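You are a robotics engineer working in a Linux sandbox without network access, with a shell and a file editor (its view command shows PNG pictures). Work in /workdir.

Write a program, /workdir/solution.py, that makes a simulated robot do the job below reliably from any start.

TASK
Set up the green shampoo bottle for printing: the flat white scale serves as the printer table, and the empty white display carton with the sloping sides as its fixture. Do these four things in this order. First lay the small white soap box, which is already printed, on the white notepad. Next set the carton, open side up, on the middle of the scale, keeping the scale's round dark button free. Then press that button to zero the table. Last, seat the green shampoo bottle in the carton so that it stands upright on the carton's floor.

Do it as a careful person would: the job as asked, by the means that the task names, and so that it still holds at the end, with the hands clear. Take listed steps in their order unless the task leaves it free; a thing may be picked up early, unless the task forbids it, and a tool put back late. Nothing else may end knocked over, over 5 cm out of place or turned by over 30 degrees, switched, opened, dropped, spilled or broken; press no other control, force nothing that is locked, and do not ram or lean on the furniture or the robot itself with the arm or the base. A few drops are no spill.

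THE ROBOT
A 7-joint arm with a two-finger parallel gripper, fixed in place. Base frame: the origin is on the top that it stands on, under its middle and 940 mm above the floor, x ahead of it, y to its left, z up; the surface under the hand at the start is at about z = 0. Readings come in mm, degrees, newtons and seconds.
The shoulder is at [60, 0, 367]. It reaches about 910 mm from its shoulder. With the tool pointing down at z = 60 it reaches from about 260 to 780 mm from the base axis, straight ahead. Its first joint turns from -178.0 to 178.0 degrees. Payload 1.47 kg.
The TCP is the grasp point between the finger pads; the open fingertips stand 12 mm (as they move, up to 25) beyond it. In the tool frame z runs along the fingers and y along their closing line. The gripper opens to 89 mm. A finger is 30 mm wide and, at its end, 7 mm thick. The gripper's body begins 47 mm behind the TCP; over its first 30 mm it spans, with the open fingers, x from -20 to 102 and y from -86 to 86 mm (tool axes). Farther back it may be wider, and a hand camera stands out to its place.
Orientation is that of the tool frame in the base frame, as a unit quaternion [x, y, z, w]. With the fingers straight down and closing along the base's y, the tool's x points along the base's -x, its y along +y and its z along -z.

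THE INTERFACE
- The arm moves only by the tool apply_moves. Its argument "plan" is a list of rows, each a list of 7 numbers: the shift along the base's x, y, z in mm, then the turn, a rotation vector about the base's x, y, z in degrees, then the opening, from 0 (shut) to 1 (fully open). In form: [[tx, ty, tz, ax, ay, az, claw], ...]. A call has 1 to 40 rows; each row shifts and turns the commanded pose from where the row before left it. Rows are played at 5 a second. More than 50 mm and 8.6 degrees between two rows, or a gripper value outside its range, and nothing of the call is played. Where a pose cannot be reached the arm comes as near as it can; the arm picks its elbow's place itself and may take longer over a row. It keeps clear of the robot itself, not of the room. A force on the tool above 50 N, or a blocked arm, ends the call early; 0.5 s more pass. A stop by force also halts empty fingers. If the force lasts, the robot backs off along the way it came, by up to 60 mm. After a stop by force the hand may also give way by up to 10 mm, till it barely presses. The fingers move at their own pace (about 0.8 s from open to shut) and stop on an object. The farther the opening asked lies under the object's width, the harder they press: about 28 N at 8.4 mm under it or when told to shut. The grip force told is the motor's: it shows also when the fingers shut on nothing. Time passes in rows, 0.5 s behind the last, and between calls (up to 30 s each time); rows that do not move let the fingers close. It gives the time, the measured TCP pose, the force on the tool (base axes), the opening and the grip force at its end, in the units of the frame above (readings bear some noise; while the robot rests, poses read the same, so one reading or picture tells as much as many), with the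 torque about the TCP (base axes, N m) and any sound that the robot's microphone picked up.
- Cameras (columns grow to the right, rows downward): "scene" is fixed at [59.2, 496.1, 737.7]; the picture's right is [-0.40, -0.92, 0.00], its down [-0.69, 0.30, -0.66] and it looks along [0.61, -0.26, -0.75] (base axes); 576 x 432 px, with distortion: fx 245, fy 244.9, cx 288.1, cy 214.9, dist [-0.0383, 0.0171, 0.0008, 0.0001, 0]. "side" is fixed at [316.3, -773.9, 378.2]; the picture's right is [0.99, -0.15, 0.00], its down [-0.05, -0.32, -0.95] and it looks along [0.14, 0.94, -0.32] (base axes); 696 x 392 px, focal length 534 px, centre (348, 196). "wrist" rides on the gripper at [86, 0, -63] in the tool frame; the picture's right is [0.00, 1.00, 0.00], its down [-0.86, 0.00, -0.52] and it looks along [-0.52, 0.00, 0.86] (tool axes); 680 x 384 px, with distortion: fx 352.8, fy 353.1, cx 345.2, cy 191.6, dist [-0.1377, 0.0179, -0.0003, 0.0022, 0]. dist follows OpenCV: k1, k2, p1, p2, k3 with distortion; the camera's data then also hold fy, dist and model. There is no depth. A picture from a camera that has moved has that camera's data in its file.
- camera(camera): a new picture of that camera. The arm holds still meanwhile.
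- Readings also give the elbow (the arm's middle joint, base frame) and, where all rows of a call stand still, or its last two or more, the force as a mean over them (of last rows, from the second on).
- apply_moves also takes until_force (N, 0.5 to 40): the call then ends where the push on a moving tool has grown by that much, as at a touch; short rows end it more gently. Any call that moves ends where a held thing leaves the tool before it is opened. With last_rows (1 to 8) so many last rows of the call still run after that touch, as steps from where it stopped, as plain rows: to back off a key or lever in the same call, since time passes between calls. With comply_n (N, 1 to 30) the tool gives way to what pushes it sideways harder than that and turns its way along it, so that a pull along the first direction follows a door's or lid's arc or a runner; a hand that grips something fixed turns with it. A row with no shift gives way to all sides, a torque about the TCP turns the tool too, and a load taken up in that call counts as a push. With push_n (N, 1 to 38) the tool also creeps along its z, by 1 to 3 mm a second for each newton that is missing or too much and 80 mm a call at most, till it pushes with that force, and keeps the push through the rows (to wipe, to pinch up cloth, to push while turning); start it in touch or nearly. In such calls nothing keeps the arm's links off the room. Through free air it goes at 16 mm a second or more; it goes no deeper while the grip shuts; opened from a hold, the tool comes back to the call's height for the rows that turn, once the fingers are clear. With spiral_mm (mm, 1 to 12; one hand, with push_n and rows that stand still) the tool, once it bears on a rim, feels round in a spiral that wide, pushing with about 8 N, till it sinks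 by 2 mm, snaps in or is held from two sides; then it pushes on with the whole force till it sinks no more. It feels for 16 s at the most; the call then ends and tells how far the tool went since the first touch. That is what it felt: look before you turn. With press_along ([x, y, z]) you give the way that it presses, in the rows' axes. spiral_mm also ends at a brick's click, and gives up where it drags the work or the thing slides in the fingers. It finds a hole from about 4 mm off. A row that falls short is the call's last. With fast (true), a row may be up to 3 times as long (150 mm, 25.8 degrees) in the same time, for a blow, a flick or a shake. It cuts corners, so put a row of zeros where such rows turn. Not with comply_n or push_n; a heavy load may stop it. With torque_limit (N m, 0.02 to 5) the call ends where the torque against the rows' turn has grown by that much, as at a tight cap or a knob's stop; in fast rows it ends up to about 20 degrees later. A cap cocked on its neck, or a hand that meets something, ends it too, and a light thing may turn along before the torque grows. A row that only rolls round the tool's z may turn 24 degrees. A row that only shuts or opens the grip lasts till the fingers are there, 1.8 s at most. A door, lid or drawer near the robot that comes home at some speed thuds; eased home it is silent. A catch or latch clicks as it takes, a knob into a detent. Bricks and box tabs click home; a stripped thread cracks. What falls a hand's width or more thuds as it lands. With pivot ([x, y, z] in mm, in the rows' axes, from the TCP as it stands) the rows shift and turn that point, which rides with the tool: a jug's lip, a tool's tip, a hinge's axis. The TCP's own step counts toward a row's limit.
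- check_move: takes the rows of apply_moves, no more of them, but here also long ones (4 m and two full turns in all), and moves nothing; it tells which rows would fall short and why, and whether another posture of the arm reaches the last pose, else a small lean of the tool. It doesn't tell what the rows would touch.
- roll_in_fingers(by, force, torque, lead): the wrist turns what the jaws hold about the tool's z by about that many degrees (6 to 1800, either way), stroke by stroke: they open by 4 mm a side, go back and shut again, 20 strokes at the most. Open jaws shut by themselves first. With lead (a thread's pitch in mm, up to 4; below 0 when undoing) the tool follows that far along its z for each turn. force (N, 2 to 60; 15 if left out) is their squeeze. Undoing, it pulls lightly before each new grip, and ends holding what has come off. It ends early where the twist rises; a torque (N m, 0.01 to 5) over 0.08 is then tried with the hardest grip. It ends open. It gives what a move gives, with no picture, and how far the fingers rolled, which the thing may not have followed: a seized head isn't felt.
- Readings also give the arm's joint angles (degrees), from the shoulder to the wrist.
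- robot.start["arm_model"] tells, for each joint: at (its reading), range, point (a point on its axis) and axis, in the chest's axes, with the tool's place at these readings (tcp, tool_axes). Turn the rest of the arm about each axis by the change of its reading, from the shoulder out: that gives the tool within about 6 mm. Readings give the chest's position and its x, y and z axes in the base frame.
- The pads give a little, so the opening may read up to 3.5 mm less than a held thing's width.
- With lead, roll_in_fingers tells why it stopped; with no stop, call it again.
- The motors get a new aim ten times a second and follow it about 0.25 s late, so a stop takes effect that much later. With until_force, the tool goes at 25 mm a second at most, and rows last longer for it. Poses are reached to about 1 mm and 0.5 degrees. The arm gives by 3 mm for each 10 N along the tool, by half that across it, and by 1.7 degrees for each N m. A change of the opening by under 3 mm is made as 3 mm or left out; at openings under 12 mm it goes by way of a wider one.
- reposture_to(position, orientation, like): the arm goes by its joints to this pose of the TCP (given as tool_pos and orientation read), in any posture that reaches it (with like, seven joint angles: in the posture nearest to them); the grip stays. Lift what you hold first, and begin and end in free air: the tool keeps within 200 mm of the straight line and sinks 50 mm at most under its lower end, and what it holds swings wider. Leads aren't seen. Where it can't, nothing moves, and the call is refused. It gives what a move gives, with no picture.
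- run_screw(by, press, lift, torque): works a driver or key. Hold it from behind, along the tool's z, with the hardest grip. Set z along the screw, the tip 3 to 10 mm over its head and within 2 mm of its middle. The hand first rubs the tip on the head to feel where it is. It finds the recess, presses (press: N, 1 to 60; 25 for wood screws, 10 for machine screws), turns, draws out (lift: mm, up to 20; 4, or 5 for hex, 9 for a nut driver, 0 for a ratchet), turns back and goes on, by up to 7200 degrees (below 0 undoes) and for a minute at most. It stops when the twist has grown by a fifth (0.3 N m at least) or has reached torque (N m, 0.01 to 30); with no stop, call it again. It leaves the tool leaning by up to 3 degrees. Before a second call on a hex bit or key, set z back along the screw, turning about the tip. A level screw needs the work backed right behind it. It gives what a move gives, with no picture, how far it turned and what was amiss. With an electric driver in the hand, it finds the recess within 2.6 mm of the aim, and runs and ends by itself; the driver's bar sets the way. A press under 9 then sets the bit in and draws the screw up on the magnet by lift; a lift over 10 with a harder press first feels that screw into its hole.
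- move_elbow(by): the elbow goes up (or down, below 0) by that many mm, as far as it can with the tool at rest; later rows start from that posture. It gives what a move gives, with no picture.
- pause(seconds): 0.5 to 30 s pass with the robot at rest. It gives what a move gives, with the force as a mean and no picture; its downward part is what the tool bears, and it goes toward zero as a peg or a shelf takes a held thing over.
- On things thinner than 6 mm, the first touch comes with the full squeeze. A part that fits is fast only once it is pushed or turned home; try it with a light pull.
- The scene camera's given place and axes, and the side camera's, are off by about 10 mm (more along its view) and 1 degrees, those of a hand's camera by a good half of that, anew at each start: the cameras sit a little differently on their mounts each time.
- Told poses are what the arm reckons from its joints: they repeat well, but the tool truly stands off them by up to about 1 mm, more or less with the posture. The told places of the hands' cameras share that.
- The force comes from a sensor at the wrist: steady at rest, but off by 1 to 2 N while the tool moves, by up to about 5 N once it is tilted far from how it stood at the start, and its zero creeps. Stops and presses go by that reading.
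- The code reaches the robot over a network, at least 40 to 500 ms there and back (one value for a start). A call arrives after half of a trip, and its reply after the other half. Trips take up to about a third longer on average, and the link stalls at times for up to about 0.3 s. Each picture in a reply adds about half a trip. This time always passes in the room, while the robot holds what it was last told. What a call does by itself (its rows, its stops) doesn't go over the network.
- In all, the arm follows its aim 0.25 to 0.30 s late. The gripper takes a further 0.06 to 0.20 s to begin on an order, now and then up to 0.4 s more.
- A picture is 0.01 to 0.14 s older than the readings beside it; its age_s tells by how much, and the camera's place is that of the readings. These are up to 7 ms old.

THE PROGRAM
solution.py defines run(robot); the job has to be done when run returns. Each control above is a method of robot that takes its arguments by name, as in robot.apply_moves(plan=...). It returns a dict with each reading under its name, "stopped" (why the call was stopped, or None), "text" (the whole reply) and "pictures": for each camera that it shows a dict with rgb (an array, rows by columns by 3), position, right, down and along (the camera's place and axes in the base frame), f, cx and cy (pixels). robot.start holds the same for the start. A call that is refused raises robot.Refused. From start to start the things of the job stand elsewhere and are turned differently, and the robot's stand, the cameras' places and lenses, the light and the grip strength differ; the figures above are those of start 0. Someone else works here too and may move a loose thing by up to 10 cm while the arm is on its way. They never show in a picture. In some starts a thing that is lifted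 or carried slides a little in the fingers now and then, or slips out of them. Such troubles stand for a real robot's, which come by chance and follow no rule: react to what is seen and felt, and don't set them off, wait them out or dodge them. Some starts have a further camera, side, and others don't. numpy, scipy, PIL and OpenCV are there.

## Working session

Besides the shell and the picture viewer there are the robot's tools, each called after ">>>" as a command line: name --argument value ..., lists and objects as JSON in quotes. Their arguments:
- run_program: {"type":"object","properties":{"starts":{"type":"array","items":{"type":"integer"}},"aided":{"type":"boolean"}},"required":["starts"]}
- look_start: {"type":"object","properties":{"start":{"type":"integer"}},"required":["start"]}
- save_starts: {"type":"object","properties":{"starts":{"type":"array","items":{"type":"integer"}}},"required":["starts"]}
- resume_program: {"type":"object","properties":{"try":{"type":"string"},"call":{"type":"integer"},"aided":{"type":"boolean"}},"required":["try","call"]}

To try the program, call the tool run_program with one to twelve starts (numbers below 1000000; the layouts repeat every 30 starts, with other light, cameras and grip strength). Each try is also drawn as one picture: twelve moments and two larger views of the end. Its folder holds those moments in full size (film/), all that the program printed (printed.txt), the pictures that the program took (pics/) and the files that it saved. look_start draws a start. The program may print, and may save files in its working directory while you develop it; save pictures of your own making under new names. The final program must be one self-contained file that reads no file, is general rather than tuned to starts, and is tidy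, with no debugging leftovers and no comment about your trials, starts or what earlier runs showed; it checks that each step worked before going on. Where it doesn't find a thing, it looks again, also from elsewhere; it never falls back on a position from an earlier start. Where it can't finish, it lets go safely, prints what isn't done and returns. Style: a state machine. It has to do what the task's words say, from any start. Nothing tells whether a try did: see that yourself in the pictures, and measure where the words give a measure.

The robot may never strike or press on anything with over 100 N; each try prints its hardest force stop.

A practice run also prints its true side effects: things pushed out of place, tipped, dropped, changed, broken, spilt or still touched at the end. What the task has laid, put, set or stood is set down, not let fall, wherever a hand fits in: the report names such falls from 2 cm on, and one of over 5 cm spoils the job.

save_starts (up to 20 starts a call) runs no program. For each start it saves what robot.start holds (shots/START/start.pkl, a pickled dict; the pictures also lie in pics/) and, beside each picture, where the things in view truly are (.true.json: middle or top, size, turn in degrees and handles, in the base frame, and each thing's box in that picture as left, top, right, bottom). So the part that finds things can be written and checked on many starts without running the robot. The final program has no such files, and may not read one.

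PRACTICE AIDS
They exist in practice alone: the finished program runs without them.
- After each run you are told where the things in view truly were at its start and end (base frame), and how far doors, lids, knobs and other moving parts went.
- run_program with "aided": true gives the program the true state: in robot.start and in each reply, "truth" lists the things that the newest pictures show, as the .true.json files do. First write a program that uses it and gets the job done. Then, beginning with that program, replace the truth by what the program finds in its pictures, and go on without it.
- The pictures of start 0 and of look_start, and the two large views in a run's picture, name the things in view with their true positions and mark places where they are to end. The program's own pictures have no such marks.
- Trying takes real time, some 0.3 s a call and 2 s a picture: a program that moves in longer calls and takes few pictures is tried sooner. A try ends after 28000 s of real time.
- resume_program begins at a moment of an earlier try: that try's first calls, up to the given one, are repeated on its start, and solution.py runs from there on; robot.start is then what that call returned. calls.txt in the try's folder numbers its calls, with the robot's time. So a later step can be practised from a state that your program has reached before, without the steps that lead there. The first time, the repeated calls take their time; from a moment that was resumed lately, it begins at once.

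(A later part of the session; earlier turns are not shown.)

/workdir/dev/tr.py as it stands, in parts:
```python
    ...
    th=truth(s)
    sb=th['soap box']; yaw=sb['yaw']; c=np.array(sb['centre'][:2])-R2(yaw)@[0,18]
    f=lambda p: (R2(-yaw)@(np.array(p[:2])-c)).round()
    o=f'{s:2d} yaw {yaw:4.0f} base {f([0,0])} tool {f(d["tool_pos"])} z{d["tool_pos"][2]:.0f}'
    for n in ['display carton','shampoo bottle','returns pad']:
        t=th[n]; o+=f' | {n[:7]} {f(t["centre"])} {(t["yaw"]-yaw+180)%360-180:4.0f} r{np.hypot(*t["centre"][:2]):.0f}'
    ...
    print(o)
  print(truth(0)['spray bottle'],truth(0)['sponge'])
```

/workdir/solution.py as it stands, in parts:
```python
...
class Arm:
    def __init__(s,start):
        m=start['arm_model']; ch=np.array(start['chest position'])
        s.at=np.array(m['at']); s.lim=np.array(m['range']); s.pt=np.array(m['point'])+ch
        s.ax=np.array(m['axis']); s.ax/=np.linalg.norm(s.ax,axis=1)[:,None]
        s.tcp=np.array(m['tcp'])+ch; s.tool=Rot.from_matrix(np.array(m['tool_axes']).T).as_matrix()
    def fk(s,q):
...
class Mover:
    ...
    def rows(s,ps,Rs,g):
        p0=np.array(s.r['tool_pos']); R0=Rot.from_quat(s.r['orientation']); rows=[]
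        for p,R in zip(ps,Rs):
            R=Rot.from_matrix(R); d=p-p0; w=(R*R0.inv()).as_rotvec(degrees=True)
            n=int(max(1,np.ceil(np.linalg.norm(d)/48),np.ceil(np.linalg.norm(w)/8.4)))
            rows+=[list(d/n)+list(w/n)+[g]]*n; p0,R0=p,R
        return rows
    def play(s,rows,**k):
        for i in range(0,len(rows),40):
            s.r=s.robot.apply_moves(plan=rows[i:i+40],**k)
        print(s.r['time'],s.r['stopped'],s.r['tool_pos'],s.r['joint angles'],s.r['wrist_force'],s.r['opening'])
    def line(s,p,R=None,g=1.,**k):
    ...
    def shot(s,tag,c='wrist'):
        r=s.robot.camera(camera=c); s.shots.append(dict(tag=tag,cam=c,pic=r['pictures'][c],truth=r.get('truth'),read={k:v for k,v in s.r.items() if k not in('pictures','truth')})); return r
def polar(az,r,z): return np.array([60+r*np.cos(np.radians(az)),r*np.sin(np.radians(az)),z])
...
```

```bash
mkdir -p /workdir/parts; cd /workdir/parts; cat > 1_head.py <<'E'
"""Set up the shampoo bottle for printing.

Soap box onto the notepad, carton onto the scale, zero the scale, bottle into the carton.
Things are found by fitting their shapes to pictures of the wrist camera, and every move is
simulated against a model of what was seen before it is made. Units: mm, degrees, newtons.
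"""
from dataclasses import dataclass
from enum import Enum, auto

import cv2
import numpy as np
from scipy.ndimage import map_coordinates, maximum_filter1d
from scipy.optimize import least_squares
from scipy.spatial.transform import Rotation


class Setback(Exception):
    """A step did not go as meant; the state machine decides what follows."""


# ---------------------------------------------------------------- geometry

def frame(position=(0, 0, 0), yaw=0.0, pitch=0.0, roll=0.0):
    pose = np.eye(4)
    pose[:3, :3] = Rotation.from_euler("ZYX", [yaw, pitch, roll], degrees=True).as_matrix()
    pose[:3, 3] = position
    return pose


def hand(position, heading, tilt=0.0):
    """Tool pose with the camera side toward `heading`, the fingers leaning that way by `tilt`."""
    return frame(position, heading, -tilt, 180.0)


def shifted(pose, by):
    moved = pose.copy()
    moved[..., :3, 3] += by
    return moved


def transform(pose, points):
    """Points (n, 3) in the frame of one pose, or of each of many."""
    return np.asarray(points, float) @ np.swapaxes(pose[..., :3, :3], -1, -2) + pose[..., None, :3, 3]


def local(pose, points):
    return (np.asarray(points, float) - pose[:3, 3]) @ pose[:3, :3]


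def bearing(vector):
    return np.degrees(np.arctan2(vector[..., 1], vector[..., 0]))


def wrap(angle):
    return (angle + 180.0) % 360.0 - 180.0


def unit(vector):
    return vector / np.maximum(np.linalg.norm(vector, axis=-1, keepdims=True), 1e-9)


def step_between(a, b):
    """Shift and rotation vector, in base axes, from pose a to pose b."""
    turn = Rotation.from_matrix(b[:3, :3] @ a[:3, :3].T).as_rotvec(degrees=True)
    return b[:3, 3] - a[:3, 3], turn


def apart(a, b):
    """Distance and angle between two poses."""
    return tuple(float(np.linalg.norm(part)) for part in step_between(a, b))


def resample(poses, mm, degrees):
    """The way through `poses` in even steps no longer than mm and degrees, without its start."""
    spans = [max(d / mm, a / degrees, 1e-6) for d, a in map(apart, poses[:-1], poses[1:])]
    marks = np.r_[0.0, np.cumsum(spans)]
    way = []
    for mark in np.linspace(0.0, marks[-1], int(np.ceil(marks[-1])) + 1)[1:]:
        i = min(np.searchsorted(marks, mark) - 1, len(spans) - 1)
        share = (mark - marks[i]) / spans[i]
        shift, turn = step_between(poses[i], poses[i + 1])
        pose = shifted(poses[i], share * shift)
        pose[:3, :3] = Rotation.from_rotvec(share * turn, degrees=True).as_matrix() @ pose[:3, :3]
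        way.append(pose)
    return np.array(way)


@dataclass
class Box:
    """A solid: an oriented box, grown by `radius` on every side."""
    pose: np.ndarray
    half: np.ndarray
    radius: float = 0.0

    @classmethod
    def between(cls, low, high, radius=0.0):
        low, high = np.array(low, float), np.array(high, float)
        return cls(frame((low + high) / 2), (high - low) / 2 - radius, radius)

    def placed(self, pose, margin=0.0):
        return Box(pose @ self.pose, self.half, self.radius + margin)

    def distance(self, points):
        beyond = np.abs(local(self.pose, points)) - self.half
        outside = np.linalg.norm(np.maximum(beyond, 0.0), axis=-1)
        return outside + np.minimum(beyond.max(axis=-1), 0.0) - self.radius

    def hides(self, eye, points, slack=5.0):
        """Which points lie more than `slack` behind this solid, as seen from `eye`."""
        start = local(self.pose, eye)
        ray = local(self.pose, points) - start
        length = np.linalg.norm(ray, axis=-1)
        ray = np.where(np.abs(ray) < 1e-6, 1e-6, ray) / length[..., None]
        half = self.half + 0.8 * self.radius
        one, other = (-half - start) / ray, (half - start) / ray
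        enter, leave = np.minimum(one, other).max(axis=-1), np.maximum(one, other).min(axis=-1)
        return (enter < leave) & (leave > 0) & (enter < length - slack)

E
cat > 3_arm.py <<'E'

# ---------------------------------------------------------------- the arm and the room

FULL_OPENING = 89.0
FINGER_HALF_WIDTH = 15.0
PANEL_HEIGHT = 390.0
COUNTER = Box.between((-2000, -2000, -100), (2000, 2000, 0))
STAND = [Box.between((-142, -130, 60), (142, 220, 102)),
         Box.between((-125, -125, -125), (125, 125, 125), 125.0),
         Box.between((-5, -65, 0), (125, 65, 430), 65.0),
         Box.between((-135, 140, 0), (-75, 200, 1100), 30.0)]


def tip_length(opening):
    """How far the fingertips stand beyond the TCP; they swing on links."""
    return np.sqrt(55.0 ** 2 - (opening / 2 - 8.6) ** 2) - 29.7


def hand_balls(opening):
    """Balls (x, y, z, radius) in the tool frame that cover the hand."""
    tip, inner = tip_length(opening), opening / 2
    half = [(x, inner + 3.5, tip - back, 4) for x in (-11, 0, 11) for back in (4, 14, 24)]
    half += [(x, inner + 8, tip - back, 8) for x in (-8, 8) for back in (24, 38)]
    half += [(x, inner + 13, tip - 52, 12) for x in (-8, 8)] + [(x, 40, -57, 14) for x in (-14, 14)]
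    half += [(0, inner + 28, tip - 65, 15), (0, 44 + opening / 3, -48 - opening / 4, 14),
             (0, 28, -72, 27), (0, 20, -105, 36), (0, 15, -140, 40)]
    middle = [(0, 0, -72, 27), (0, 0, -175, 48), (0, 0, -240, 50),
              (-44, 0, -100, 30), (88, 0, -78, 25), (55, 0, -108, 14)]
    return np.array(half + [(x, -y, z, r) for x, y, z, r in half] + middle, float)


def placed_balls(poses, balls):
    centres = transform(poses, balls[:, :3])
    return np.concatenate([centres, np.broadcast_to(balls[:, 3:], centres.shape[:-1] + (1,))], axis=-1)


def clearance(balls, solids):
    """The least gap between each set of balls (..., n, 4) and the solids."""
    gaps = [(solid.distance(balls[..., :3]) - balls[..., 3]).min(axis=-1) for solid in solids]
    return np.min(gaps, axis=0)


class Arm:
    """Kinematics from the robot's own arm model, for many postures at a time."""

    def __init__(self, start):
        model, chest = start["arm_model"], np.array(start["chest position"])
        self.home, self.limits = np.array(model["at"]), np.array(model["range"])
        self.points, self.axes = np.array(model["point"]) + chest, unit(np.array(model["axis"]))
        self.tool = frame(np.array(model["tcp"]) + chest)
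        self.tool[:3, :3] = Rotation.from_matrix(np.array(model["tool_axes"]).T).as_matrix()
        self.base = self.points[0] * (1, 1, 0)

    def forward(self, joints):
        """Tool poses, and a point on and the direction of each joint's axis."""
        chain, points, axes = np.tile(np.eye(4), (len(joints), 1, 1)), [], []
        for point, axis, angle in zip(self.points, self.axes, (joints - self.home).T):
            turn = chain[:, :3, :3]
            points.append(turn @ point + chain[:, :3, 3])
            axes.append(turn @ axis)
            turn = turn @ Rotation.from_rotvec(angle[:, None] * axis, degrees=True).as_matrix()
            chain[:, :3, :3], chain[:, :3, 3] = turn, points[-1] - turn @ point
        return chain @ self.tool, np.stack(points, axis=1), np.stack(axes, axis=1)

    def _approach(self, joints, goals, free, rounds):
        """Least joint motion toward the goals, which is how the controller moves."""
        for _ in range(rounds):
            poses, points, axes = self.forward(joints)
            turn = Rotation.from_matrix(goals[:, :3, :3] @ poses[:, :3, :3].transpose(0, 2, 1))
            error = np.c_[(goals[:, :3, 3] - poses[:, :3, 3]) / 300, turn.as_rotvec()]
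            effect = np.concatenate([np.cross(axes, poses[:, None, :3, 3] - points) / 300, axes], axis=2)
            effect = effect * np.array(free)[:, None]
            square = effect.transpose(0, 2, 1) @ effect + 2e-4 * np.eye(6)
            change = (effect @ np.linalg.solve(square, error[..., None]))[..., 0]
            joints = joints + np.degrees(change / np.maximum(1, np.abs(change).max(axis=1) / 0.35)[:, None])
        return joints, np.abs(error).max(axis=1) < 0.006

    def posture(self, poses):
        """Elbow-up postures for the poses, and how many degrees each has to spare (< 0: no good)."""
        joints = np.tile([0.0, 10, 0, 100, 0, 60, 0], (len(poses), 1))
        joints[:, 0] = bearing(poses[:, :3, 3] - 247 * poses[:, :3, 2] - self.base)
        joints[:, 6] = wrap(joints[:, 0] - bearing(poses[:, :3, 1]) - 90)
        joints, reached = self._approach(joints, poses, (1, 1, 0, 1, 1, 1, 1), 25)
        joints[:, 6] = wrap(joints[:, 6])
        return joints, np.where(reached, self.spare(joints), -99.0)

    def track(self, joints, poses):
        """The postures that the controller passes through along the poses, and their spare."""
        joints, way, spare = np.array([joints], float), [], []
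        for pose in poses:
            joints, reached = self._approach(joints, pose[None], (1,) * 7, 3)
            way.append(joints[0])
            spare.append(self.spare(joints)[0] if reached[0] else -99.0)
        return np.array(way), np.array(spare)

    def spare(self, joints):
        """Degrees left to the joints' ends, to a stretched elbow and to a straight wrist."""
        low, high = self.limits[:, 0] + 2.0, self.limits[:, 1] - 2.0
        low[3], low[5] = 30.0, 8.0
        return np.minimum(joints - low, high - joints).min(axis=-1)

    def link_balls(self, joints):
        """Balls that cover the forearm and the wrist."""
        _, points, axes = self.forward(joints)
        elbow, wrist, side = points[:, 3], points[:, 4], axes[:, 5]
        balls = [(elbow, 85), (0.65 * elbow + 0.35 * wrist, 70), (0.3 * elbow + 0.7 * wrist, 70),
                 (wrist, 55), (wrist + 60 * side, 50), (wrist - 60 * side, 50)]
        return np.stack([np.c_[centre, np.full(len(joints), r)] for centre, r in balls], axis=1)


class Room:
    """What has been seen so far: the pose of each thing and of the counter's back panel."""

    def __init__(self):
        self.poses = {}
        self.panel = None

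    def __getitem__(self, shape):
        return self.poses[shape]

    def things(self, but=(), margin=0.0):
        return [solid.placed(pose, margin * shape.wariness)
                for shape, pose in self.poses.items() if shape not in but for solid in shape.solids]

    def walls(self):
        if self.panel is None:
            return []
        return [Box.between((0, -2000, -100), (500, 2000, PANEL_HEIGHT + 15)).placed(self.panel, 6.0)]

    def obstacles(self, but=()):
        return self.things(but, margin=1.0) + self.walls() + STAND


class Mover:
    """Drives the arm along poses and keeps count of where it was told to be."""

    def __init__(self, robot):
        self.robot, self.reading = robot, robot.start
        self.aim = self.pose
        self.grip = self.opening

    @property
    def pose(self):
        pose = frame(self.reading["tool_pos"])
        pose[:3, :3] = Rotation.from_quat(self.reading["orientation"]).as_matrix()
        return pose

    @property
    def joints(self):
        return np.array(self.reading["joint angles"], float)

    @property
    def opening(self):
        return float(np.clip(self.reading["opening"], 0.0, FULL_OPENING))

    def _rows(self, poses):
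        claw = float(self.grip / FULL_OPENING)
        return [[*map(float, np.concatenate(step_between(a, b))), claw]
                for a, b in zip([self.aim, *poses[:-1]], poses)]

    def allows(self, poses):
        """Whether the controller would go through the poses without falling short."""
        way = resample([self.aim, *poses], 30.0, 8.0)
        way = way[np.unique(np.linspace(0, len(way) - 1, 40).round().astype(int))]
        return "fall short" not in self.robot.check_move(plan=self._rows(way))["text"]

    def follow(self, poses, mm=40.0, degrees=7.0, **options):
        """Go through the poses at mm and degrees a row. Returns why it stopped early, or None."""
        way = [*resample([self.aim, *poses], mm, degrees), poses[-1]]
        for first in range(0, len(way), 40):
            part = way[first:first + 40]
            self.reading = self.robot.apply_moves(plan=self._rows(part), **options)
            distance, angle = apart(self.pose, part[-1])
            if self.reading["stopped"] or distance > 8.0 or angle > 4.0:
                self.aim = self.pose
                return self.reading["stopped"] or "the arm fell short"
            self.aim = part[-1]
        return None

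    def go(self, poses, **options):
        stopped = self.follow(poses, **options)
        if stopped:
            raise Setback(stopped)

    def set_grip(self, opening):
        self.grip = opening
        self.reading = self.robot.apply_moves(plan=self._rows([self.aim, self.aim]))
        if self.reading["stopped"]:
            self.aim = self.pose

    def take_posture(self, joints):
        """Bring the arm to the posture nearest to `joints` that keeps the tool where it is."""
        try:
            self.reading = self.robot.reposture_to(
                position=self.aim[:3, 3].tolist(), like=joints.tolist(),
                orientation=Rotation.from_matrix(self.aim[:3, :3]).as_quat().tolist())
        except self.robot.Refused:
            self.raise_elbow()
        if self.reading["stopped"]:
            self.aim = self.pose

    def raise_elbow(self):
        try:
            self.reading = self.robot.move_elbow(by=200)
        except self.robot.Refused:
            pass

    def picture(self):
        return self.robot.camera(camera="wrist")["pictures"]["wrist"]

E
cat > 2_shapes.py <<'E'

# ---------------------------------------------------------------- the things

class Shape:
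    """A kind of thing, in its own frame: the origin under its middle, z up."""
    name = ""
    size = (0.0, 0.0, 0.0)
    wariness = 4.0          # extra room that the arm leaves round it
    solids = ()

    def __str__(self):
        return self.name

    def corners(self):
        x, y, z = self.size
        return np.array([(i * x / 2, j * y / 2, k * z) for k in (0, 1) for i in (-1, 1) for j in (-1, 1)])

    def middle(self, pose):
        return transform(pose, [(0, 0, self.size[2] / 2)])[0]


def block(size, radius=0.0):
    return Box.between((-size[0] / 2, -size[1] / 2, 0), (size[0] / 2, size[1] / 2, size[2]), radius)


@dataclass
class Grasp:
    """A way to hold a thing: the tool's pose in the thing's frame."""
    pose: np.ndarray
    width: float
    opening: float
    cost: float


def pinch(tip, heading, tilt, width, opening, cost=0.0):
    """A grasp whose fingers reach down as far as the point `tip`."""
    lean = np.radians(tilt)
    above = tip_length(width) * np.cos(lean) + FINGER_HALF_WIDTH * abs(np.sin(lean))
    return Grasp(hand(np.add(tip, (0, 0, above)), heading, tilt), width, opening, cost + 0.2 * abs(tilt))


class Scale(Shape):
    name, size, wariness = "scale", (170.0, 220.0, 18.0), 0.0
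    solids = (block(size),)
    pan = (0.0, 18.0, 18.0)
    button, button_radius = (55.0, -86.0, 21.0), 8.8
    display, display_size = (0.0, -86.0, 18.0), (61.5, 23.5)


class Notepad(Shape):
    name, size, wariness = "notepad", (105.0, 148.0, 6.0), 0.0
    solids = (block(size),)


class Soap(Shape):
    name, size = "soap box", (92.0, 62.0, 34.0)
    solids = (block(size),)
    balls = np.array([(x, y, z, 8) for x in (-38, -13, 13, 38) for y in (-23, 0, 23) for z in (8, 26)], float)

    def grasps(self):
        return [pinch((0, 0, 7), heading, tilt, 62.0, FULL_OPENING)
                for heading in (0, 180) for tilt in (0, -15, 15, -30, 30, -45, 45)]


class Carton(Shape):
    name, size = "carton", (122.0, 182.0, 95.0)
    floor = 3.0
    rim = ((-90.0, -60.0, 56.0, 90.0), (18.0, 22.0, 94.0, 94.0))     # a side wall's height along y

    def __init__(self):
        self.solids = [Box.between((-61, -91, 0), (61, 91, self.floor)),
                       Box.between((-61, 88, 0), (61, 91, 96)), Box.between((-61, -91, 0), (61, -88, 18))]
        for x in (-59.5, 59.5):
            slope = frame((x, -60, 22), roll=31.8)
            self.solids += [Box.between((x - 1.5, -91, 0), (x + 1.5, 91, 20)),
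                            Box.between((x - 1.5, 56, 0), (x + 1.5, 91, 94)),
                            Box.between((-1.5, 0, -24), (1.5, 136, 0)).placed(slope),
                            Box.between((-1.5, 72, -62), (1.5, 136, 0)).placed(slope)]
        spots = [(x, y) for x in (-55, 55) for y in np.linspace(-85, 85, 8)]
        spots += [(x, y) for x in (-33, -11, 11, 33) for y in (-85, 85)]
        self.balls = np.array([(x, y, z, 7) for x, y in spots
                               for z in np.linspace(7, np.interp(y, *self.rim) - 6, 3)])

    def grasps(self):
        walls = [((x, 89.5, 62), (0, 180), abs(x) / 10) for x in (0, -25, 25)]
        walls += [((x, y, z), (-90, 90), cost) for x in (-59.5, 59.5) for y, z, cost in ((62, 60, 1), (25, 44, 2))]
        return [pinch(tip, heading, tilt, 3.0, 40.0, cost) for tip, headings, cost in walls
                for heading in headings for tilt in (0, -15, 15, -30, 30, -45, 45)]


class Bottle(Shape):
    name, size, wariness = "shampoo bottle", (58.0, 45.0, 182.0), 8.0
    solids = (Box.between((-29, -29, -20), (29, 29, 146), 26.0), Box.between((-12, -12, 120), (12, 12, 184), 9.0))
    balls = np.array([(x, y, 9, 9) for x, y in ((20, 0), (-20, 0), (0, 20), (0, -20), (14, 14), (-14, 14),
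                                                (14, -14), (-14, -14))]
                     + [(0, 0, z, 29) for z in (30, 52, 74, 96, 118)], float)

    def grasps(self):
        return [pinch((0, 0, 151), heading, tilt, 24.0, 64.0, 10.0 * (tilt < 0))
                for heading in range(0, 360, 15) for tilt in (0, 15, 30, 45, 60, 70, -15, -30, -45)]


class Sprayer(Shape):
    """The tall spray bottle. It is looked for only so that the arm keeps away from it."""
    name, size, wariness = "spray bottle", (112.0, 112.0, 272.0), 10.0
    solids = (Box.between((-56, -56, -40), (56, 56, 285), 35.0),)


SCALE, NOTEPAD, SOAP, CARTON, BOTTLE, SPRAYER = Scale(), Notepad(), Soap(), Carton(), Bottle(), Sprayer()

E
cat > 5_plan.py <<'E'

# ---------------------------------------------------------------- planning

CARRY_HEIGHT = 42.0     # a carried thing's underside: low, yet above the flat things on a counter


@dataclass
class Transfer:
    """How one thing gets to its place."""
    shape: Shape
    grasp: Grasp
    goal: np.ndarray


class Planner:
    """Chooses viewpoints, grasps and ways by simulating them in the room."""

    def __init__(self, arm, room, camera):
        self.arm, self.room, self.camera = arm, room, camera

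    def gaps(self, poses, joints, opening, but=()):
        """The least gap that the hand and the arm leave at each pose."""
        obstacles = self.room.obstacles(but)
        links = clearance(self.arm.link_balls(joints), self.room.things(but, 1.0) + self.room.walls() + [COUNTER])
        return np.minimum(clearance(placed_balls(poses, hand_balls(opening)), obstacles), links)

    def rate(self, poses, opening, but=(), least=4.0, wanted=25.0):
        """Postures for the poses and what each costs in closeness and strain (inf: no good)."""
        joints, spare = self.arm.posture(poses)
        gaps = self.gaps(poses, joints, opening, but)
        cost = 1.5 * np.maximum(wanted - gaps, 0) + 0.7 * np.maximum(20 - spare, 0) + 0.04 * np.abs(joints[:, 4])
        return joints, np.where((spare >= 0) & (gaps >= least), cost, np.inf)

    def simulate(self, joints, poses, opening, but=()):
        """The last posture and the gaps along the poses; gaps are -inf where the arm can't follow."""
        way = resample(poses, 20.0, 5.0)
        postures, spare = self.arm.track(joints, way)
        able = spare >= min(0.0, self.arm.spare(joints)) - 3.0
        return postures[-1], np.where(able, self.gaps(way, postures, opening, but), -np.inf)

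    def drawn_in(self, pose, height):
        """The pose raised to `height` and brought toward the base, where there is room to turn."""
        outward = (pose[:3, 3] - self.arm.base) * (1, 1, 0)
        radius, rise = np.linalg.norm(outward), max(height - pose[2, 3], 0.0)
        change = max(340 - radius, 0.0) - min(max(radius - 430, 0.0), 1.2 * rise)
        return shifted(pose, change * outward / radius + (0, 0, rise))

    def free_way(self, start, joints, goal, opening):
        """A way for the empty hand, as direct as the room allows."""
        ends = np.array([start, goal])
        end_gaps = self.gaps(ends, np.array([joints, self.arm.posture(ends)[0][1]]), opening)
        wanted, best = min(35.0, end_gaps.min() - 3.0), (-np.inf, None)
        ways = [[goal]] if apart(start, goal)[1] < 40 else []
        for height in (None, 260, 340, 420, 500):
            first, last = (start, goal) if height is None else (self.drawn_in(start, height),
                                                                self.drawn_in(goal, height))
            (target,), (spare,) = self.arm.posture(last[None])
            if spare > -10:
                begin = self.arm.track(joints, resample([start, first], 20.0, 5.0))[0][-1]
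                ways.append([first, *self.arm.forward(np.linspace(begin, target, 16)[1:-1])[0], last, goal])
        for way in ways:
            gap = self.simulate(joints, [start, *way], opening)[1].min()
            if gap >= wanted:
                return way
            best = max(best, (gap, way), key=lambda pair: pair[0])
        if best[0] < min(8.0, wanted - 2.0):
            raise Setback("no clear way for the arm")
        return best[1]

    def viewpoints(self, joints, target, distance, avoid=(), slant=15.0, but=()):
        """Tool poses that show `target`, the best first; views along `avoid` are passed over."""
        sight = self.camera[:3, :3] @ unit(np.array([0.0, -0.13, 1.0]))
        poses, costs = [], []
        for heading in range(0, 360, 15):
            for tilt in (-15, 0, 12, 24, 36, 48, 60, 72):
                for stretch in (1.0, 1.25, 1.6):
                    pose = hand((0, 0, 0), heading, tilt)
                    ray = pose[:3, :3] @ sight
                    pose[:3, 3] = target - stretch * distance * ray - pose[:3, :3] @ self.camera[:3, 3]
                    alike = sum(max(0.0, 30 - np.degrees(np.arccos(min(ray @ old, 1.0)))) for old in avoid)
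                    poses.append(pose)
                    costs.append(0.7 * abs(np.degrees(np.arccos(-ray[2])) - slant) + 60 * (stretch - 1) + 2 * alike)
        poses = np.array(poses)
        postures, strain = self.rate(poses, FULL_OPENING, least=25.0, wanted=60.0)
        costs = np.array(costs) + 0.5 * strain + 0.12 * np.abs(postures - joints).max(axis=1)
        chosen = np.argsort(costs)[:40]
        around = target + np.array([(0, 0, 0), (45, 0, 0), (-45, 0, 0), (0, 45, 0), (0, -45, 0)])
        solids = self.room.things(but) + STAND
        for i in chosen:
            eye = (poses[i] @ self.camera)[:3, 3]
            costs[i] += 25 * np.any([solid.hides(eye, around, 20.0) for solid in solids], axis=0).sum()
        return [poses[i] for i in sorted(chosen, key=costs.__getitem__)[:8] if np.isfinite(costs[i])]

    def standoffs(self, pose, distance):
        """Places from which the hand may go straight to `pose`, or to which it may back off."""
        back, up = -pose[:3, 2], np.array([0.0, 0.0, 1.0])
        outward = unit((pose[:3, 3] - self.arm.base) * (1, 1, 0))
        away = -self.room.panel[:3, 0] if self.room.panel is not None else -outward
        clear = shifted(pose, 48 * unit(back + up))
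        return [[clear, shifted(clear, (distance - 48) * unit(way))]
                for way in (back + up, back, up, up + 0.7 * outward, up + 1.6 * outward, up + 0.6 * away)]

    def way_out(self, pose, joints, opening, but=(), distance=130.0):
        """The best way from `pose` out into free air, or None."""
        best = (-np.inf, None)
        for rank, way in enumerate(self.standoffs(pose, distance)):
            last, gaps = self.simulate(joints, [pose, *way], opening, but)
            whole = self.simulate(joints, [pose, *way], opening)[1]
            if gaps.min() >= 1.0 and whole[len(whole) // 2:].min() >= 1.0:
                score = min(whole[-1], 30.0) + min(self.arm.spare(last), 8.0) - 2.0 * rank
                best = max(best, (score, way), key=lambda pair: pair[0])
                if whole[-1] >= 30.0 and self.arm.spare(last) >= 8.0:
                    break
        return best[1]

    def carry_way(self, shape, held, start, joints, end, opening):
        """The lowest clear way of the tool from `start` to just above `end`, with the last posture.

        `held` is the thing's pose in the tool frame."""
        (final,), _ = self.arm.posture(end[None])
        turn = bearing(end[:3, 1]) - bearing(start[:3, 1])
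        begin = self.arm.posture(start[None])[0][0]
        expected = (final[0] - begin[0]) - (final[6] - begin[6])
        turn = expected + wrap(turn - expected)
        pitch = Rotation.from_matrix((frame(yaw=turn) @ start)[:3, :3].T @ end[:3, :3]).as_rotvec()
        load = placed_balls(held, shape.balls)
        balls, obstacles = np.r_[hand_balls(opening), load], self.room.obstacles(but=(shape,))
        flat = [NOTEPAD, SCALE, shape]
        ends = clearance(placed_balls(shifted(np.array([start, end]), (0, 0, 14)), balls), self.room.obstacles(flat))
        wanted = np.clip(ends.min() - 2.0, 2.0, 10.0)
        shares = np.linspace(0.0, 1.0, 31)
        line = (end @ held)[:3, 3] - (start @ held)[:3, 3]
        across = unit(np.cross(line, (0, 0, 1.0)))
        lifts = CARRY_HEIGHT + np.arange(0.0, 190.0, 12.0)
        ways = []
        for bulge in (0, 45, -45, 90, -90, 140, -140):
            for early, late in ((0.2, 0.85), (0.5, 1.0), (0.0, 0.5)):
                way = []
                for share in shares:
                    done = np.clip((share - early) / (late - early), 0.0, 1.0)
                    pose = frame(yaw=done * turn) @ start
                    pose[:3, :3] = pose[:3, :3] @ Rotation.from_rotvec(done * pitch).as_matrix()
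                    spot = (start @ held)[:3, 3] + share * line + bulge * np.sin(np.pi * share) * across
                    way.append(shifted(pose, spot - (pose @ held)[:3, 3]))
                way = np.array(way)
                lowest = (placed_balls(way, load) @ (0, 0, 1, -1)).min(axis=1)
                heights = np.full(len(way), np.inf)
                for lift in lifts:
                    open_yet = np.isinf(heights)
                    if open_yet.any():
                        tried = shifted(way[open_yet], np.outer(lift - lowest[open_yet], (0, 0, 1)))
                        free = clearance(placed_balls(tried, balls), obstacles) >= wanted
                        heights[np.flatnonzero(open_yet)[free]] = lift
                if np.isfinite(heights).all():
                    heights = maximum_filter1d(heights, 3)
                    ramp = 14.0 * np.abs(np.arange(len(way))[:, None] - np.arange(len(way)))
                    heights = (heights - ramp).max(axis=1)
                    way = shifted(way, np.outer(np.maximum(heights - lowest, 0.0), (0, 0, 1)))
                    ways.append((heights.max() + heights.mean() + 0.12 * abs(bulge), way))
        for _, way in sorted(ways, key=lambda pair: pair[0])[:10]:
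            last, gaps = self.simulate(joints, [start, *way, end], opening, but=flat)
            if gaps.min() >= 0.0:
                return list(way), last
        return None, None

    def transfers(self, shape, goals, joints):
        """Workable ways to bring the thing to one of the goals (pose, cost), the best first.

        Each comes with the poses that lead from the grasp out to where the hand waits and looks."""
        grasps = shape.grasps()
        opening, width = grasps[0].opening, grasps[0].width
        relative = np.array([grasp.pose for grasp in grasps])
        picks, pick_cost = self.rate(self.room[shape] @ relative, opening, but=(shape, SCALE, NOTEPAD))
        pick_cost += [grasp.cost for grasp in grasps] + 0.03 * np.abs(picks - joints).max(axis=1)
        usable = [i for i in np.argsort(pick_cost)[:40] if np.isfinite(pick_cost[i])]
        if not usable:
            return
        pairs = [(i, goal, cost) for i in usable for goal, cost in goals]
        drops, costs = self.rate(np.array([goal @ relative[i] for i, goal, _ in pairs]), min(width + 24, opening),
                                 but=(shape, SCALE, NOTEPAD))
        costs += [pick_cost[i] + cost + 0.06 * np.abs(drop - picks[i]).max() for (i, _, cost), drop in zip(pairs, drops)]
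        ways_in = {}
        for k in np.argsort(costs)[:60]:
            i, goal, _ = pairs[k]
            if np.isinf(costs[k]):
                return
            start, end = self.room[shape] @ relative[i], goal @ relative[i]
            if i not in ways_in:
                ways_in[i] = self.way_out(start, picks[i], opening, but=(shape, SCALE, NOTEPAD))
            if ways_in[i] is not None:
                way, _ = self.carry_way(shape, np.linalg.inv(relative[i]), start, picks[i], end, width)
                if way is not None:
                    yield Transfer(shape, grasps[i], goal), ways_in[i]

    def presses(self, joints):
        """Poses of the shut hand that just touch the scale's button, each with its way out."""
        button = transform(self.room[SCALE], [SCALE.button])[0]
        poses, costs = [], []
        for heading in range(0, 360, 15):
            for tilt in (0, -12, 12, -24, 24, 36):
                pose = hand((0, 0, 0), heading, tilt)
                contact = (-12.0 * np.sign(tilt), 0.0, tip_length(0.0))
                poses.append(shifted(pose, button - pose[:3, :3] @ contact))
                costs.append(abs(tilt) + 8.0 * (tilt != 0))
        postures, strain = self.rate(np.array(poses), 0.0, but=(SCALE,))
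        costs = np.array(costs) + strain + 0.05 * np.abs(postures - joints).max(axis=1)
        for i in np.argsort(costs)[:20]:
            way = self.way_out(poses[i], postures[i], 0.0, but=(SCALE,)) if np.isfinite(costs[i]) else None
            if way is not None:
                yield poses[i], way

E
cat > /workdir/dev/aided_job.py <<'E'

import pickle, time
TRUE={'kitchen scale':SCALE,'returns pad':NOTEPAD,'soap box':SOAP,'display carton':CARTON,'shampoo bottle':BOTTLE,'spray bottle':SPRAYER}
class Dev:
    def __init__(s,robot):
        s.robot=robot; s.m=Mover(robot); s.arm=Arm(robot.start); s.room=Room(); s.shots=[]
        p=robot.start['pictures']['wrist']; c=frame(p['position']); c[:3,:3]=np.array([p['right'],p['down'],p['along']]).T
        s.pl=Planner(s.arm,s.room,np.linalg.inv(s.m.pose)@c); s.raw={}
        s.note(robot.start['truth'])
    def note(s,truth):
        for t in truth:
            if t['name'] in TRUE and 'centre' in t:
                sh=TRUE[t['name']]; old=s.raw.get(sh); s.raw[sh]=t
                if old and (np.abs(np.subtract(old['centre'],t['centre'])).max()>3): print('   [truth]',s.m.reading['time'],sh,old['centre'],old.get('yaw'),'->',t['centre'],t.get('yaw'),t.get('tilt'))
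                if 'yaw' in t and 'foot_top_z' in t: s.room.poses[sh]=frame((*t['centre'][:2],t['foot_top_z'][0]),t['yaw'])
        if s.room.panel is None and SCALE in s.room.poses: s.room.panel=s.room[SCALE]@frame((0,420,0),90)
    def shot(s,tag):
        r=s.robot.camera(camera='wrist'); s.note(r['truth'])
        s.shots.append(dict(tag=tag,pic=r['pictures']['wrist'],truth=r['truth'],known=dict((str(k),v) for k,v in s.raw.items()),read={k:v for k,v in s.m.reading.items() if k not in('pictures','truth')}))
    def log(s,*a): print(s.m.reading['time'],*a,s.m.reading['tool_pos'],s.m.joints.round(),'open',s.m.reading['opening'],'F',s.m.reading['wrist_force'])
    def travel(s,goal,opening=FULL_OPENING):
        m=s.m; way=s.pl.free_way(m.aim,m.joints,goal,max(opening,m.opening)); m.grip=opening; m.go(way)
        (q,),_=s.arm.posture(goal[None])
        if np.abs(q-m.joints).max()>25:
            js=np.linspace(m.joints,q,9); g=s.pl.gaps(s.arm.forward(js)[0],js,opening).min()
            if g>20: m.take_posture(q)
            else: m.raise_elbow(); s.log('raised elbow')
    def look(s,sh,tag,dist,avoid=(),target=None,slant=15):
        t=sh.middle(s.room[sh]) if target is None else target
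        for p in s.pl.viewpoints(s.m.joints,t,dist,avoid,slant,but=(sh,)):
            try: s.travel(p)
            except Setback as e: print('look',e); continue
            s.shot(tag); return unit(t-(p@s.pl.camera)[:3,3])
        raise Setback('no view')
    def polar(s,az,r,z): return s.arm.base+(r*np.cos(np.radians(az)),r*np.sin(np.radians(az)),z)
    def survey(s):
        m=s.m; up=shifted(m.aim,(0,0,430-m.aim[2,3])); m.go([up,s.pl.drawn_in(up,520)])
        az=bearing(m.aim[:3,3]-s.arm.base); sg=1 if az<0 else -1
        for a in (-66,-33,0,33,66):
            s.travel(hand(s.polar(a*sg,400,530),a*sg,50)); s.shot('A')
        for a in (62,0,-62):
            s.travel(hand(s.polar(a*sg,360,470),a*sg,16)); s.shot('B')
        s.log('survey')
    def move(s,sh,goals):
        m=s.m
        for attempt in range(4):
            s.look(sh,'look '+sh.name,{SOAP:260,CARTON:340,BOTTLE:340}[sh],slant=30 if sh is BOTTLE else 15)
            t0=time.process_time()
            tr,way=next(s.pl.transfers(sh,goals(),m.joints),(None,None))
            if tr is None: print('NO PLAN',sh); return False
            was=s.room[sh]; print('plan',sh,round(time.process_time()-t0,1),'s grasp',tr.grasp.pose[:3,3].round(),'tilt',np.degrees(np.arcsin(tr.grasp.pose[2,0])).round())
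            s.travel(way[-1],tr.grasp.opening); s.shot('hover '+sh.name)
            if apart(was,s.room[sh])[0]>5: continue
            start=s.room[sh]@tr.grasp.pose
            m.go([way[0]],mm=25); s.shot('near '+sh.name)
            if apart(was,s.room[sh])[0]>5: m.go([way[1]]); continue
            m.go([start],mm=8); s.shot('at '+sh.name)
            if apart(was,s.room[sh])[0]>5: m.go(way); continue
            m.set_grip(0.0); s.log('closed'); s.shot('closed '+sh.name)
            end=tr.goal@tr.grasp.pose
            cw,_=s.pl.carry_way(sh,np.linalg.inv(tr.grasp.pose),m.aim,m.joints,end,tr.grasp.width)
            if cw is None: print('NO CARRY'); m.set_grip(tr.grasp.opening); m.go(way); continue
            print('allows',m.allows(cw+[end]),'heights',[round(p[2,3]-start[2,3]) for p in cw[::3]])
            st=m.follow(cw[:1],mm=12); s.log('lift',st); s.shot('lift '+sh.name)
            if not st: st=m.follow(cw,mm=25,degrees=6); s.log('carry',st); s.shot('carry '+sh.name)
            if not st:
                st=m.follow([shifted(end,(0,0,14))],mm=5,until_force=4) or m.follow([shifted(end,(0,0,-6))],mm=1.5,until_force=4); s.log('down',st,'dz',(m.pose[2,3]-end[2,3]).round(1)); s.shot('down '+sh.name); st=None
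            op=min(tr.grasp.width+24,tr.grasp.opening)
            m.set_grip(op); s.shot('open '+sh.name)
            w=s.pl.way_out(m.aim,m.joints,op,but=(sh,SCALE,NOTEPAD))
            if w is None: print('NO WAY OUT'); w=[shifted(m.aim,(0,0,60))]
            m.go(w,mm=20); s.shot('out '+sh.name); print('  result',s.raw[sh],'goal',tr.goal[:3,3].round())
            if not st: return True
            if s.raw[sh].get('tilt',99)>20: return False
    def soap_goals(s):
        out=[]
        for yaw in range(0,360,15):
            for x,y in ((0,0),(0,16),(0,-16),(10,0),(-10,0)):
                g=frame((x,y,6),yaw); gap=(np.array(NOTEPAD.size[:2])/2-np.abs(transform(g,SOAP.corners())[:,:2])).min()
                if gap>0: out.append((s.room[NOTEPAD]@g,np.hypot(x,y)+max(0,20-gap)))
        return out
    def run(s):
        m=s.m; s.survey()
        d=s.look(SCALE,'scale',330); s.look(SCALE,'scale',330,[d],slant=30)
        s.look(NOTEPAD,'pad',330)
        if not s.move(SOAP,s.soap_goals): return
        if not s.move(CARTON,lambda:[(s.room[SCALE]@frame(SCALE.pan,y+d),3*abs(d)) for y in (90,-90) for d in (0,10,-10)]): return
        disp=transform(s.room[SCALE],[SCALE.display])[0]
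        s.look(SCALE,'placed',330)
        p,way=next(s.pl.presses(m.joints)); s.travel(way[-1],0.0); s.shot('hover button')
        m.go([way[0],shifted(p,(0,0,8))],mm=15); st=m.follow([shifted(p,(0,0,-8))],mm=1.2,until_force=6); s.log('press',st,'dz',(m.pose[2,3]-p[2,3]).round(1)); print(m.reading['text'][:400])
        m.go([shifted(p,(0,0,8)),*way],mm=15); s.shot('pressed')
        if not s.move(BOTTLE,lambda:[(s.room[CARTON]@frame((0,0,3),y),0) for y in range(0,360,15)]): return
        s.look(SCALE,'final',380,target=CARTON.middle(s.room[CARTON]),slant=25)
def run(robot):
    d=Dev(robot)
    try: d.run()
    except Setback as e: d.log('SETBACK',e)
    finally: pickle.dump(d.shots,open('shots.pkl','wb'))
E
cd /workdir; cat parts/1_head.py parts/2_shapes.py parts/3_arm.py parts/5_plan.py dev/aided_job.py > solution.py; python3 -c "import solution"
```

```text
(no output)
```

>>> run_program --starts '[0]' --aided true

```text
start 0: the program ran to its end; ended at 167 s after 105 calls; force stops 0; side effects: none; picture: runs/005_start0/film.png
truly, at the start (base frame, mm): soap box middle [529.0, -178.0, 35.0], turned -45.0 degrees; returns pad middle [244.0, 95.0, 3.0], turned -77.0 degrees; display carton middle [624.0, 107.0, 48.0], turned -46.0 degrees; kitchen scale pan top [529.0, -178.0, 18.0], turned -45.0 degrees; kitchen scale tare button middle [494.0, -291.0, 19.0], slid to -0.0 (shut 0.0, open 2.0); shampoo bottle middle [741.0, 62.0, 91.0], turned -46.0 degrees; display carton top [624.0, 107.0, 3.0], turned -46.0 degrees; kitchen scale middle [516.0, -191.0, 9.0], turned -45.0 degrees; sponge middle [629.0, -354.0, 16.0]; spray bottle trigger middle [736.0, -391.0, 225.0], turned to -0.0 degrees (shut 0.0, open 20.0); spray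 bottle middle [757.0, -361.0, 135.0], turned 55.0 degrees
truly, at the end (base frame, mm): soap box middle [244.0, 96.0, 23.0], turned 13.0 degrees; returns pad middle [244.0, 95.0, 3.0], turned -77.0 degrees; display carton middle [527.0, -178.0, 65.0], turned 45.0 degrees; kitchen scale pan top [529.0, -178.0, 18.0], turned -45.0 degrees; kitchen scale tare button middle [494.0, -291.0, 19.0], slid to -0.0 (shut 0.0, open 2.0); shampoo bottle middle [526.0, -177.0, 112.0], turned -30.0 degrees; display carton top [527.0, -178.0, 21.0], turned 45.0 degrees; spray bottle trigger middle [736.0, -391.0, 225.0], turned to -0.0 degrees (shut 0.0, open 20.0); kitchen scale middle [516.0, -191.0, 9.0], turned -45.0 degrees; spray bottle middle [757.0, -361.0, 135.0], turned 55.0 degrees; sponge middle [629.0, -354.0, 16.0]
truly, parts that move: kitchen scale tare button slides from 0 (shut) to 2 (open) mm: -0 at the start, -0 to 1.5 on the way, -0 at the end; spray bottle trigger turns from 0 (shut) to 20 (open) degrees: -0 at the start, -0 to -0 on the way, -0 at the end
105.6 carry None [467.8, -202.0, 110.5] [-45.  21.  18. 132. -14.  29.  29.] open 2.9 F [-0.2, 0.3, -0.3]
   [truth] 105.6 carton [624.0, 107.0, 89.0] -46.0 -> [527.0, -178.0, 89.0] 45.0 0
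110.6 down stopped in row 13: the force on the tool changed by as much as was asked; the commanded pose now lies on the row's line, as far along as the tool got dz -0.0 [468.3, -202.3, 86.8] [-45.  25.  18. 131. -18.  26.  32.] open 2.9 F [-0.8, 0.6, 0.5]
   [truth] 110.6 carton [527.0, -178.0, 89.0] 45.0 -> [527.0, -178.0, 66.0] 45.0 0
  result {'name': 'display carton', 'centre': [527.0, -178.0, 66.0], 'size': [122.0, 182.0, 95.0], 'yaw': 45.0, 'tilt': 0, 'foot_top_z': [18.0, 113.0]} goal [ 529. -178.   18.]
128.5 press stopped in row 14: the force on the tool changed by as much as was asked; the commanded pose now lies on the row's line, as far along as the tool got dz -2.7 [494.4, -290.7, 42.9] [-30.  39.  -4. 115.   6.  26.   8.] open 0.0 F [-0.5, 1.0, 2.2]
time: 128.5
tool_pos: [494.4, -290.7, 42.9]
orientation: [0.924, -0.383, 0.0, 0.001]
wrist_force: [-0.5, 1.0, 2.2]
ft_torque: [-0.1, 0.0, 0.01]
opening: 0.0
gripper_force: 21.6
joint angles: [-29.6, 39.0, -4.0, 114.6, 5.5, 26.5, 7.5]
elbow: [254.0, -114.1, 562.1]
joints allow a turn about the tool's z of: [200.0, -220.0]
chest position: [-0.0, 0.0, 367.0]
chest axes: [[1.0, 0.0, 0.0], [0.0, 1.0, 0
plan shampoo bottle 1.8 s grasp [  0.   0. 179.] tilt -15.0
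145.8 closed [740.5, 61.9, 178.3] [ 1. 52. -1. 65. 18. 64. 84.] open 23.0 F [-0.3, 0.3, 0.0]
allows True heights [42, 42, 42, 42, 42, 42, 42, 66, 78, 90, 64]
149.1 lift None [740.6, 61.9, 220.5] [ 1. 50. -2. 63. 17. 68. 85.] open 23.0 F [-0.2, 0.4, -3.2]
   [truth] 149.1 shampoo bottle [741.0, 62.0, 91.0] -46.0 -> [741.0, 62.0, 133.0] -46.0 0
153.8 carry None [526.9, -178.1, 242.6] [-20.  18.  -6. 107.  14.  66.  42.] open 23.0 F [-0.2, 0.6, -3.0]
   [truth] 153.8 shampoo bottle [741.0, 62.0, 133.0] -46.0 -> [527.0, -178.0, 155.0] -30.0 0
159.6 down stopped in row 13: the force on the tool changed by as much as was asked; the commanded pose now lies on the row's line, as far along as the tool got dz -1.0 [526.6, -177.9, 199.2] [-20.  22.  -6. 110.  16.  60.  40.] open 23.0 F [-0.2, 0.3, -2.3]
   [truth] 159.6 shampoo bottle [527.0, -178.0, 155.0] -30.0 -> [526.0, -178.0, 112.0] -30.0 0
  result {'name': 'shampoo bottle', 'centre': [526.0, -177.0, 112.0], 'size': [58.0, 45.0, 182.0], 'yaw': -30.0, 'tilt': 0, 'foot_top_z': [21.0, 203.0]} goal [ 527. -178.   21.]
```

View /workdir/runs/005_start0/film.png

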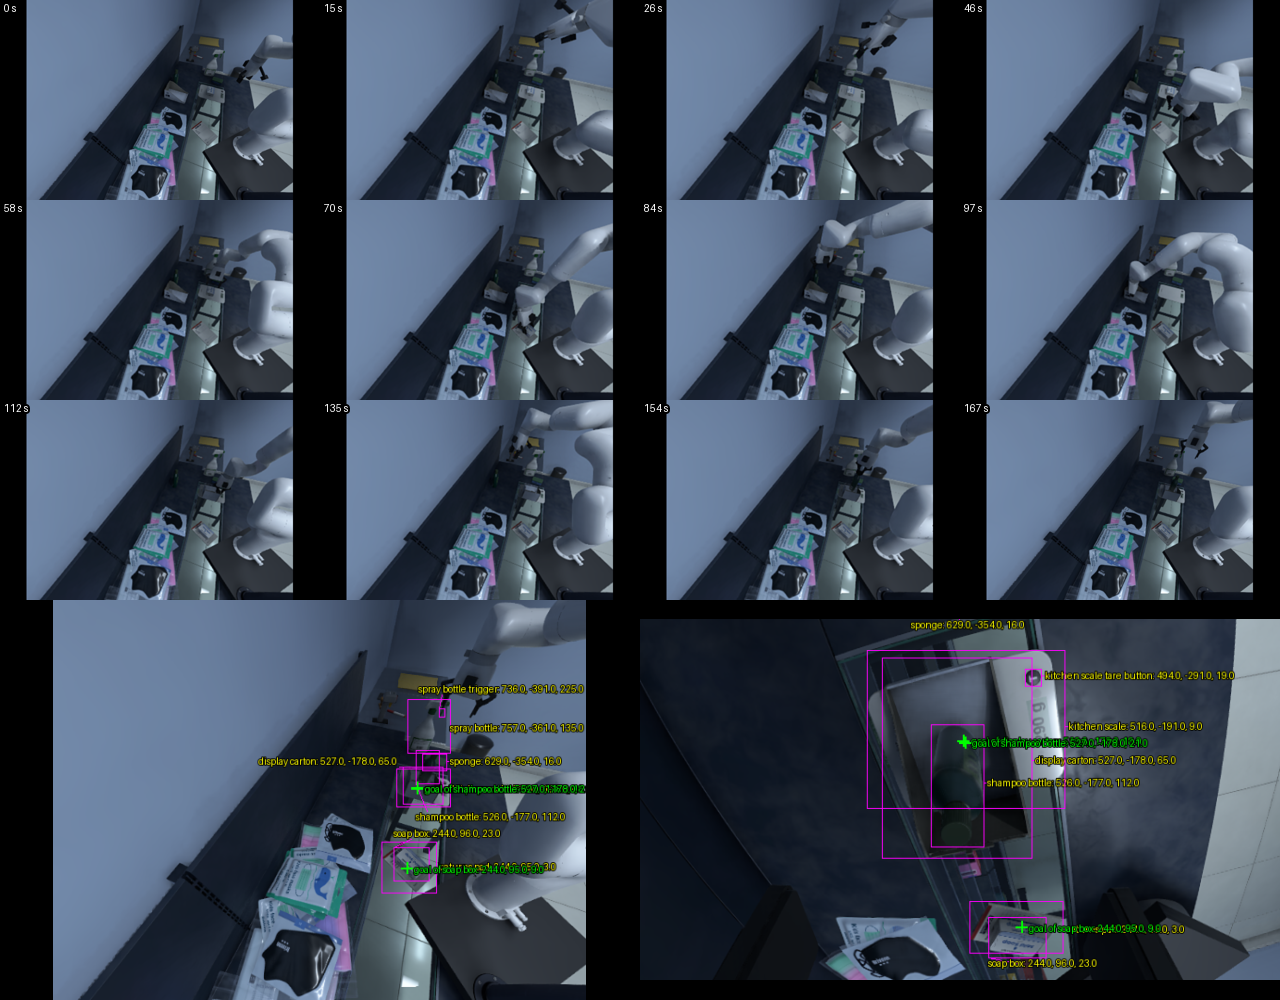

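```bash
cd /workdir; cut -c1-230 runs/005_start0/printed.txt | head -20; cat > dev/sheet.py <<'E'
import sys,pickle,cv2,numpy as np
def sheet(items,out,cols=4,w=480,gam=0.7):
    h=int(w*384/680); rows=(len(items)+cols-1)//cols; M=np.zeros((rows*h,cols*w,3),np.uint8)
    for k,(t,rgb) in enumerate(items):
        i=cv2.resize((255*(rgb[...,::-1]/255.)**gam).astype(np.uint8),(w,h),interpolation=cv2.INTER_AREA)
        cv2.putText(i,t,(3,12),0,0.45,(0,255,255),1); M[k//cols*h:k//cols*h+h,k%cols*w:k%cols*w+w]=i
    cv2.imwrite(out,M)
if __name__=='__main__':
    sh=pickle.load(open(sys.argv[1]+'/shots.pkl','rb')); idx=eval(sys.argv[2]) if len(sys.argv)>2 else range(len(sh))
    sheet([(f'{i} {sh[i]["tag"]}',sh[i]['pic']['rgb']) for i in idx if i<len(sh)],'dev/m1.png',*map(int,sys.argv[3:]))
E
python3 dev/sheet.py runs/005_start0 "range(11,50)" 5 400
```

```text
31.5 survey [228.9, -318.1, 469.3] [-62. -36.   0. 130.  -0.  70.   0.] open 89.0 F [0.0, 0.6, -0.2]
plan soap box 1.0 s grasp [ 0.  0. 32.] tilt -30.0
62.6 closed [528.7, -177.8, 51.0] [-31.  52.   7.  87.   5.  70.  17.] open 61.1 F [-0.1, 0.5, 0.1]
allows True heights [24, 24, 24, 24, 24, 24, 24, 24, 24, 24, 24]
65.0 lift None [528.2, -177.6, 74.1] [-31.  50.   7.  87.   5.  72.  18.] open 61.1 F [-0.5, 1.0, -1.3]
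   [truth] 65.0 soap box [528.0, -178.0, 35.0] -45.0 -> [528.0, -178.0, 58.0] -45.0 0
69.5 carry None [243.5, 95.5, 74.4] [ -9.  14.  30. 155.  -4.  43.  12.] open 61.1 F [-0.4, 0.6, -1.3]
   [truth] 69.5 soap box [528.0, -178.0, 58.0] -45.0 -> [244.0, 95.0, 58.0] 13.0 0
74.7 down stopped in row 11: the force on the tool changed by as much as was asked; the commanded pose now lies on the row's line, as far along as the tool got dz 1.0 [244.4, 96.0, 39.3] [ -8.  23.  26. 154. -11.  36.  17.] open 6
   [truth] 74.7 soap box [244.0, 95.0, 58.0] 13.0 -> [244.0, 96.0, 23.0] 13.0 0
  result {'name': 'soap box', 'centre': [244.0, 96.0, 23.0], 'size': [92.0, 62.0, 34.0], 'yaw': 13.0, 'tilt': 0, 'foot_top_z': [6.0, 40.0]} goal [244.  95.   6.]
plan carton 1.5 s grasp [-60.  25.  69.] tilt 0.0
96.7 closed [599.8, 166.9, 68.9] [ 12.  41.   5. 104.  -6.  35. 157.] open 2.9 F [-0.3, 0.5, -0.2]
allows True heights [42, 42, 42, 42, 42, 42, 42, 42, 42, 42, 42]
99.9 lift None [599.8, 167.3, 110.5] [ 10.  36.   7. 105.  -6.  40. 158.] open 2.9 F [-0.2, 0.8, -0.7]
   [truth] 99.9 carton [624.0, 107.0, 48.0] -46.0 -> [624.0, 107.0, 89.0] -46.0 0
105.6 carry None [467.8, -202.0, 110.5] [-45.  21.  18. 132. -14.  29.  29.] open 2.9 F [-0.2, 0.3, -0.3]
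   [truth] 105.6 carton [624.0, 107.0, 89.0] -46.0 -> [527.0, -178.0, 89.0] 45.0 0
110.6 down stopped in row 13: the force on the tool changed by as much as was asked; the commanded pose now lies on the row's line, as far along as the tool got dz -0.0 [468.3, -202.3, 86.8] [-45.  25.  18. 131. -18.  26.  32.] op
   [truth] 110.6 carton [527.0, -178.0, 89.0] 45.0 -> [527.0, -178.0, 66.0] 45.0 0
```

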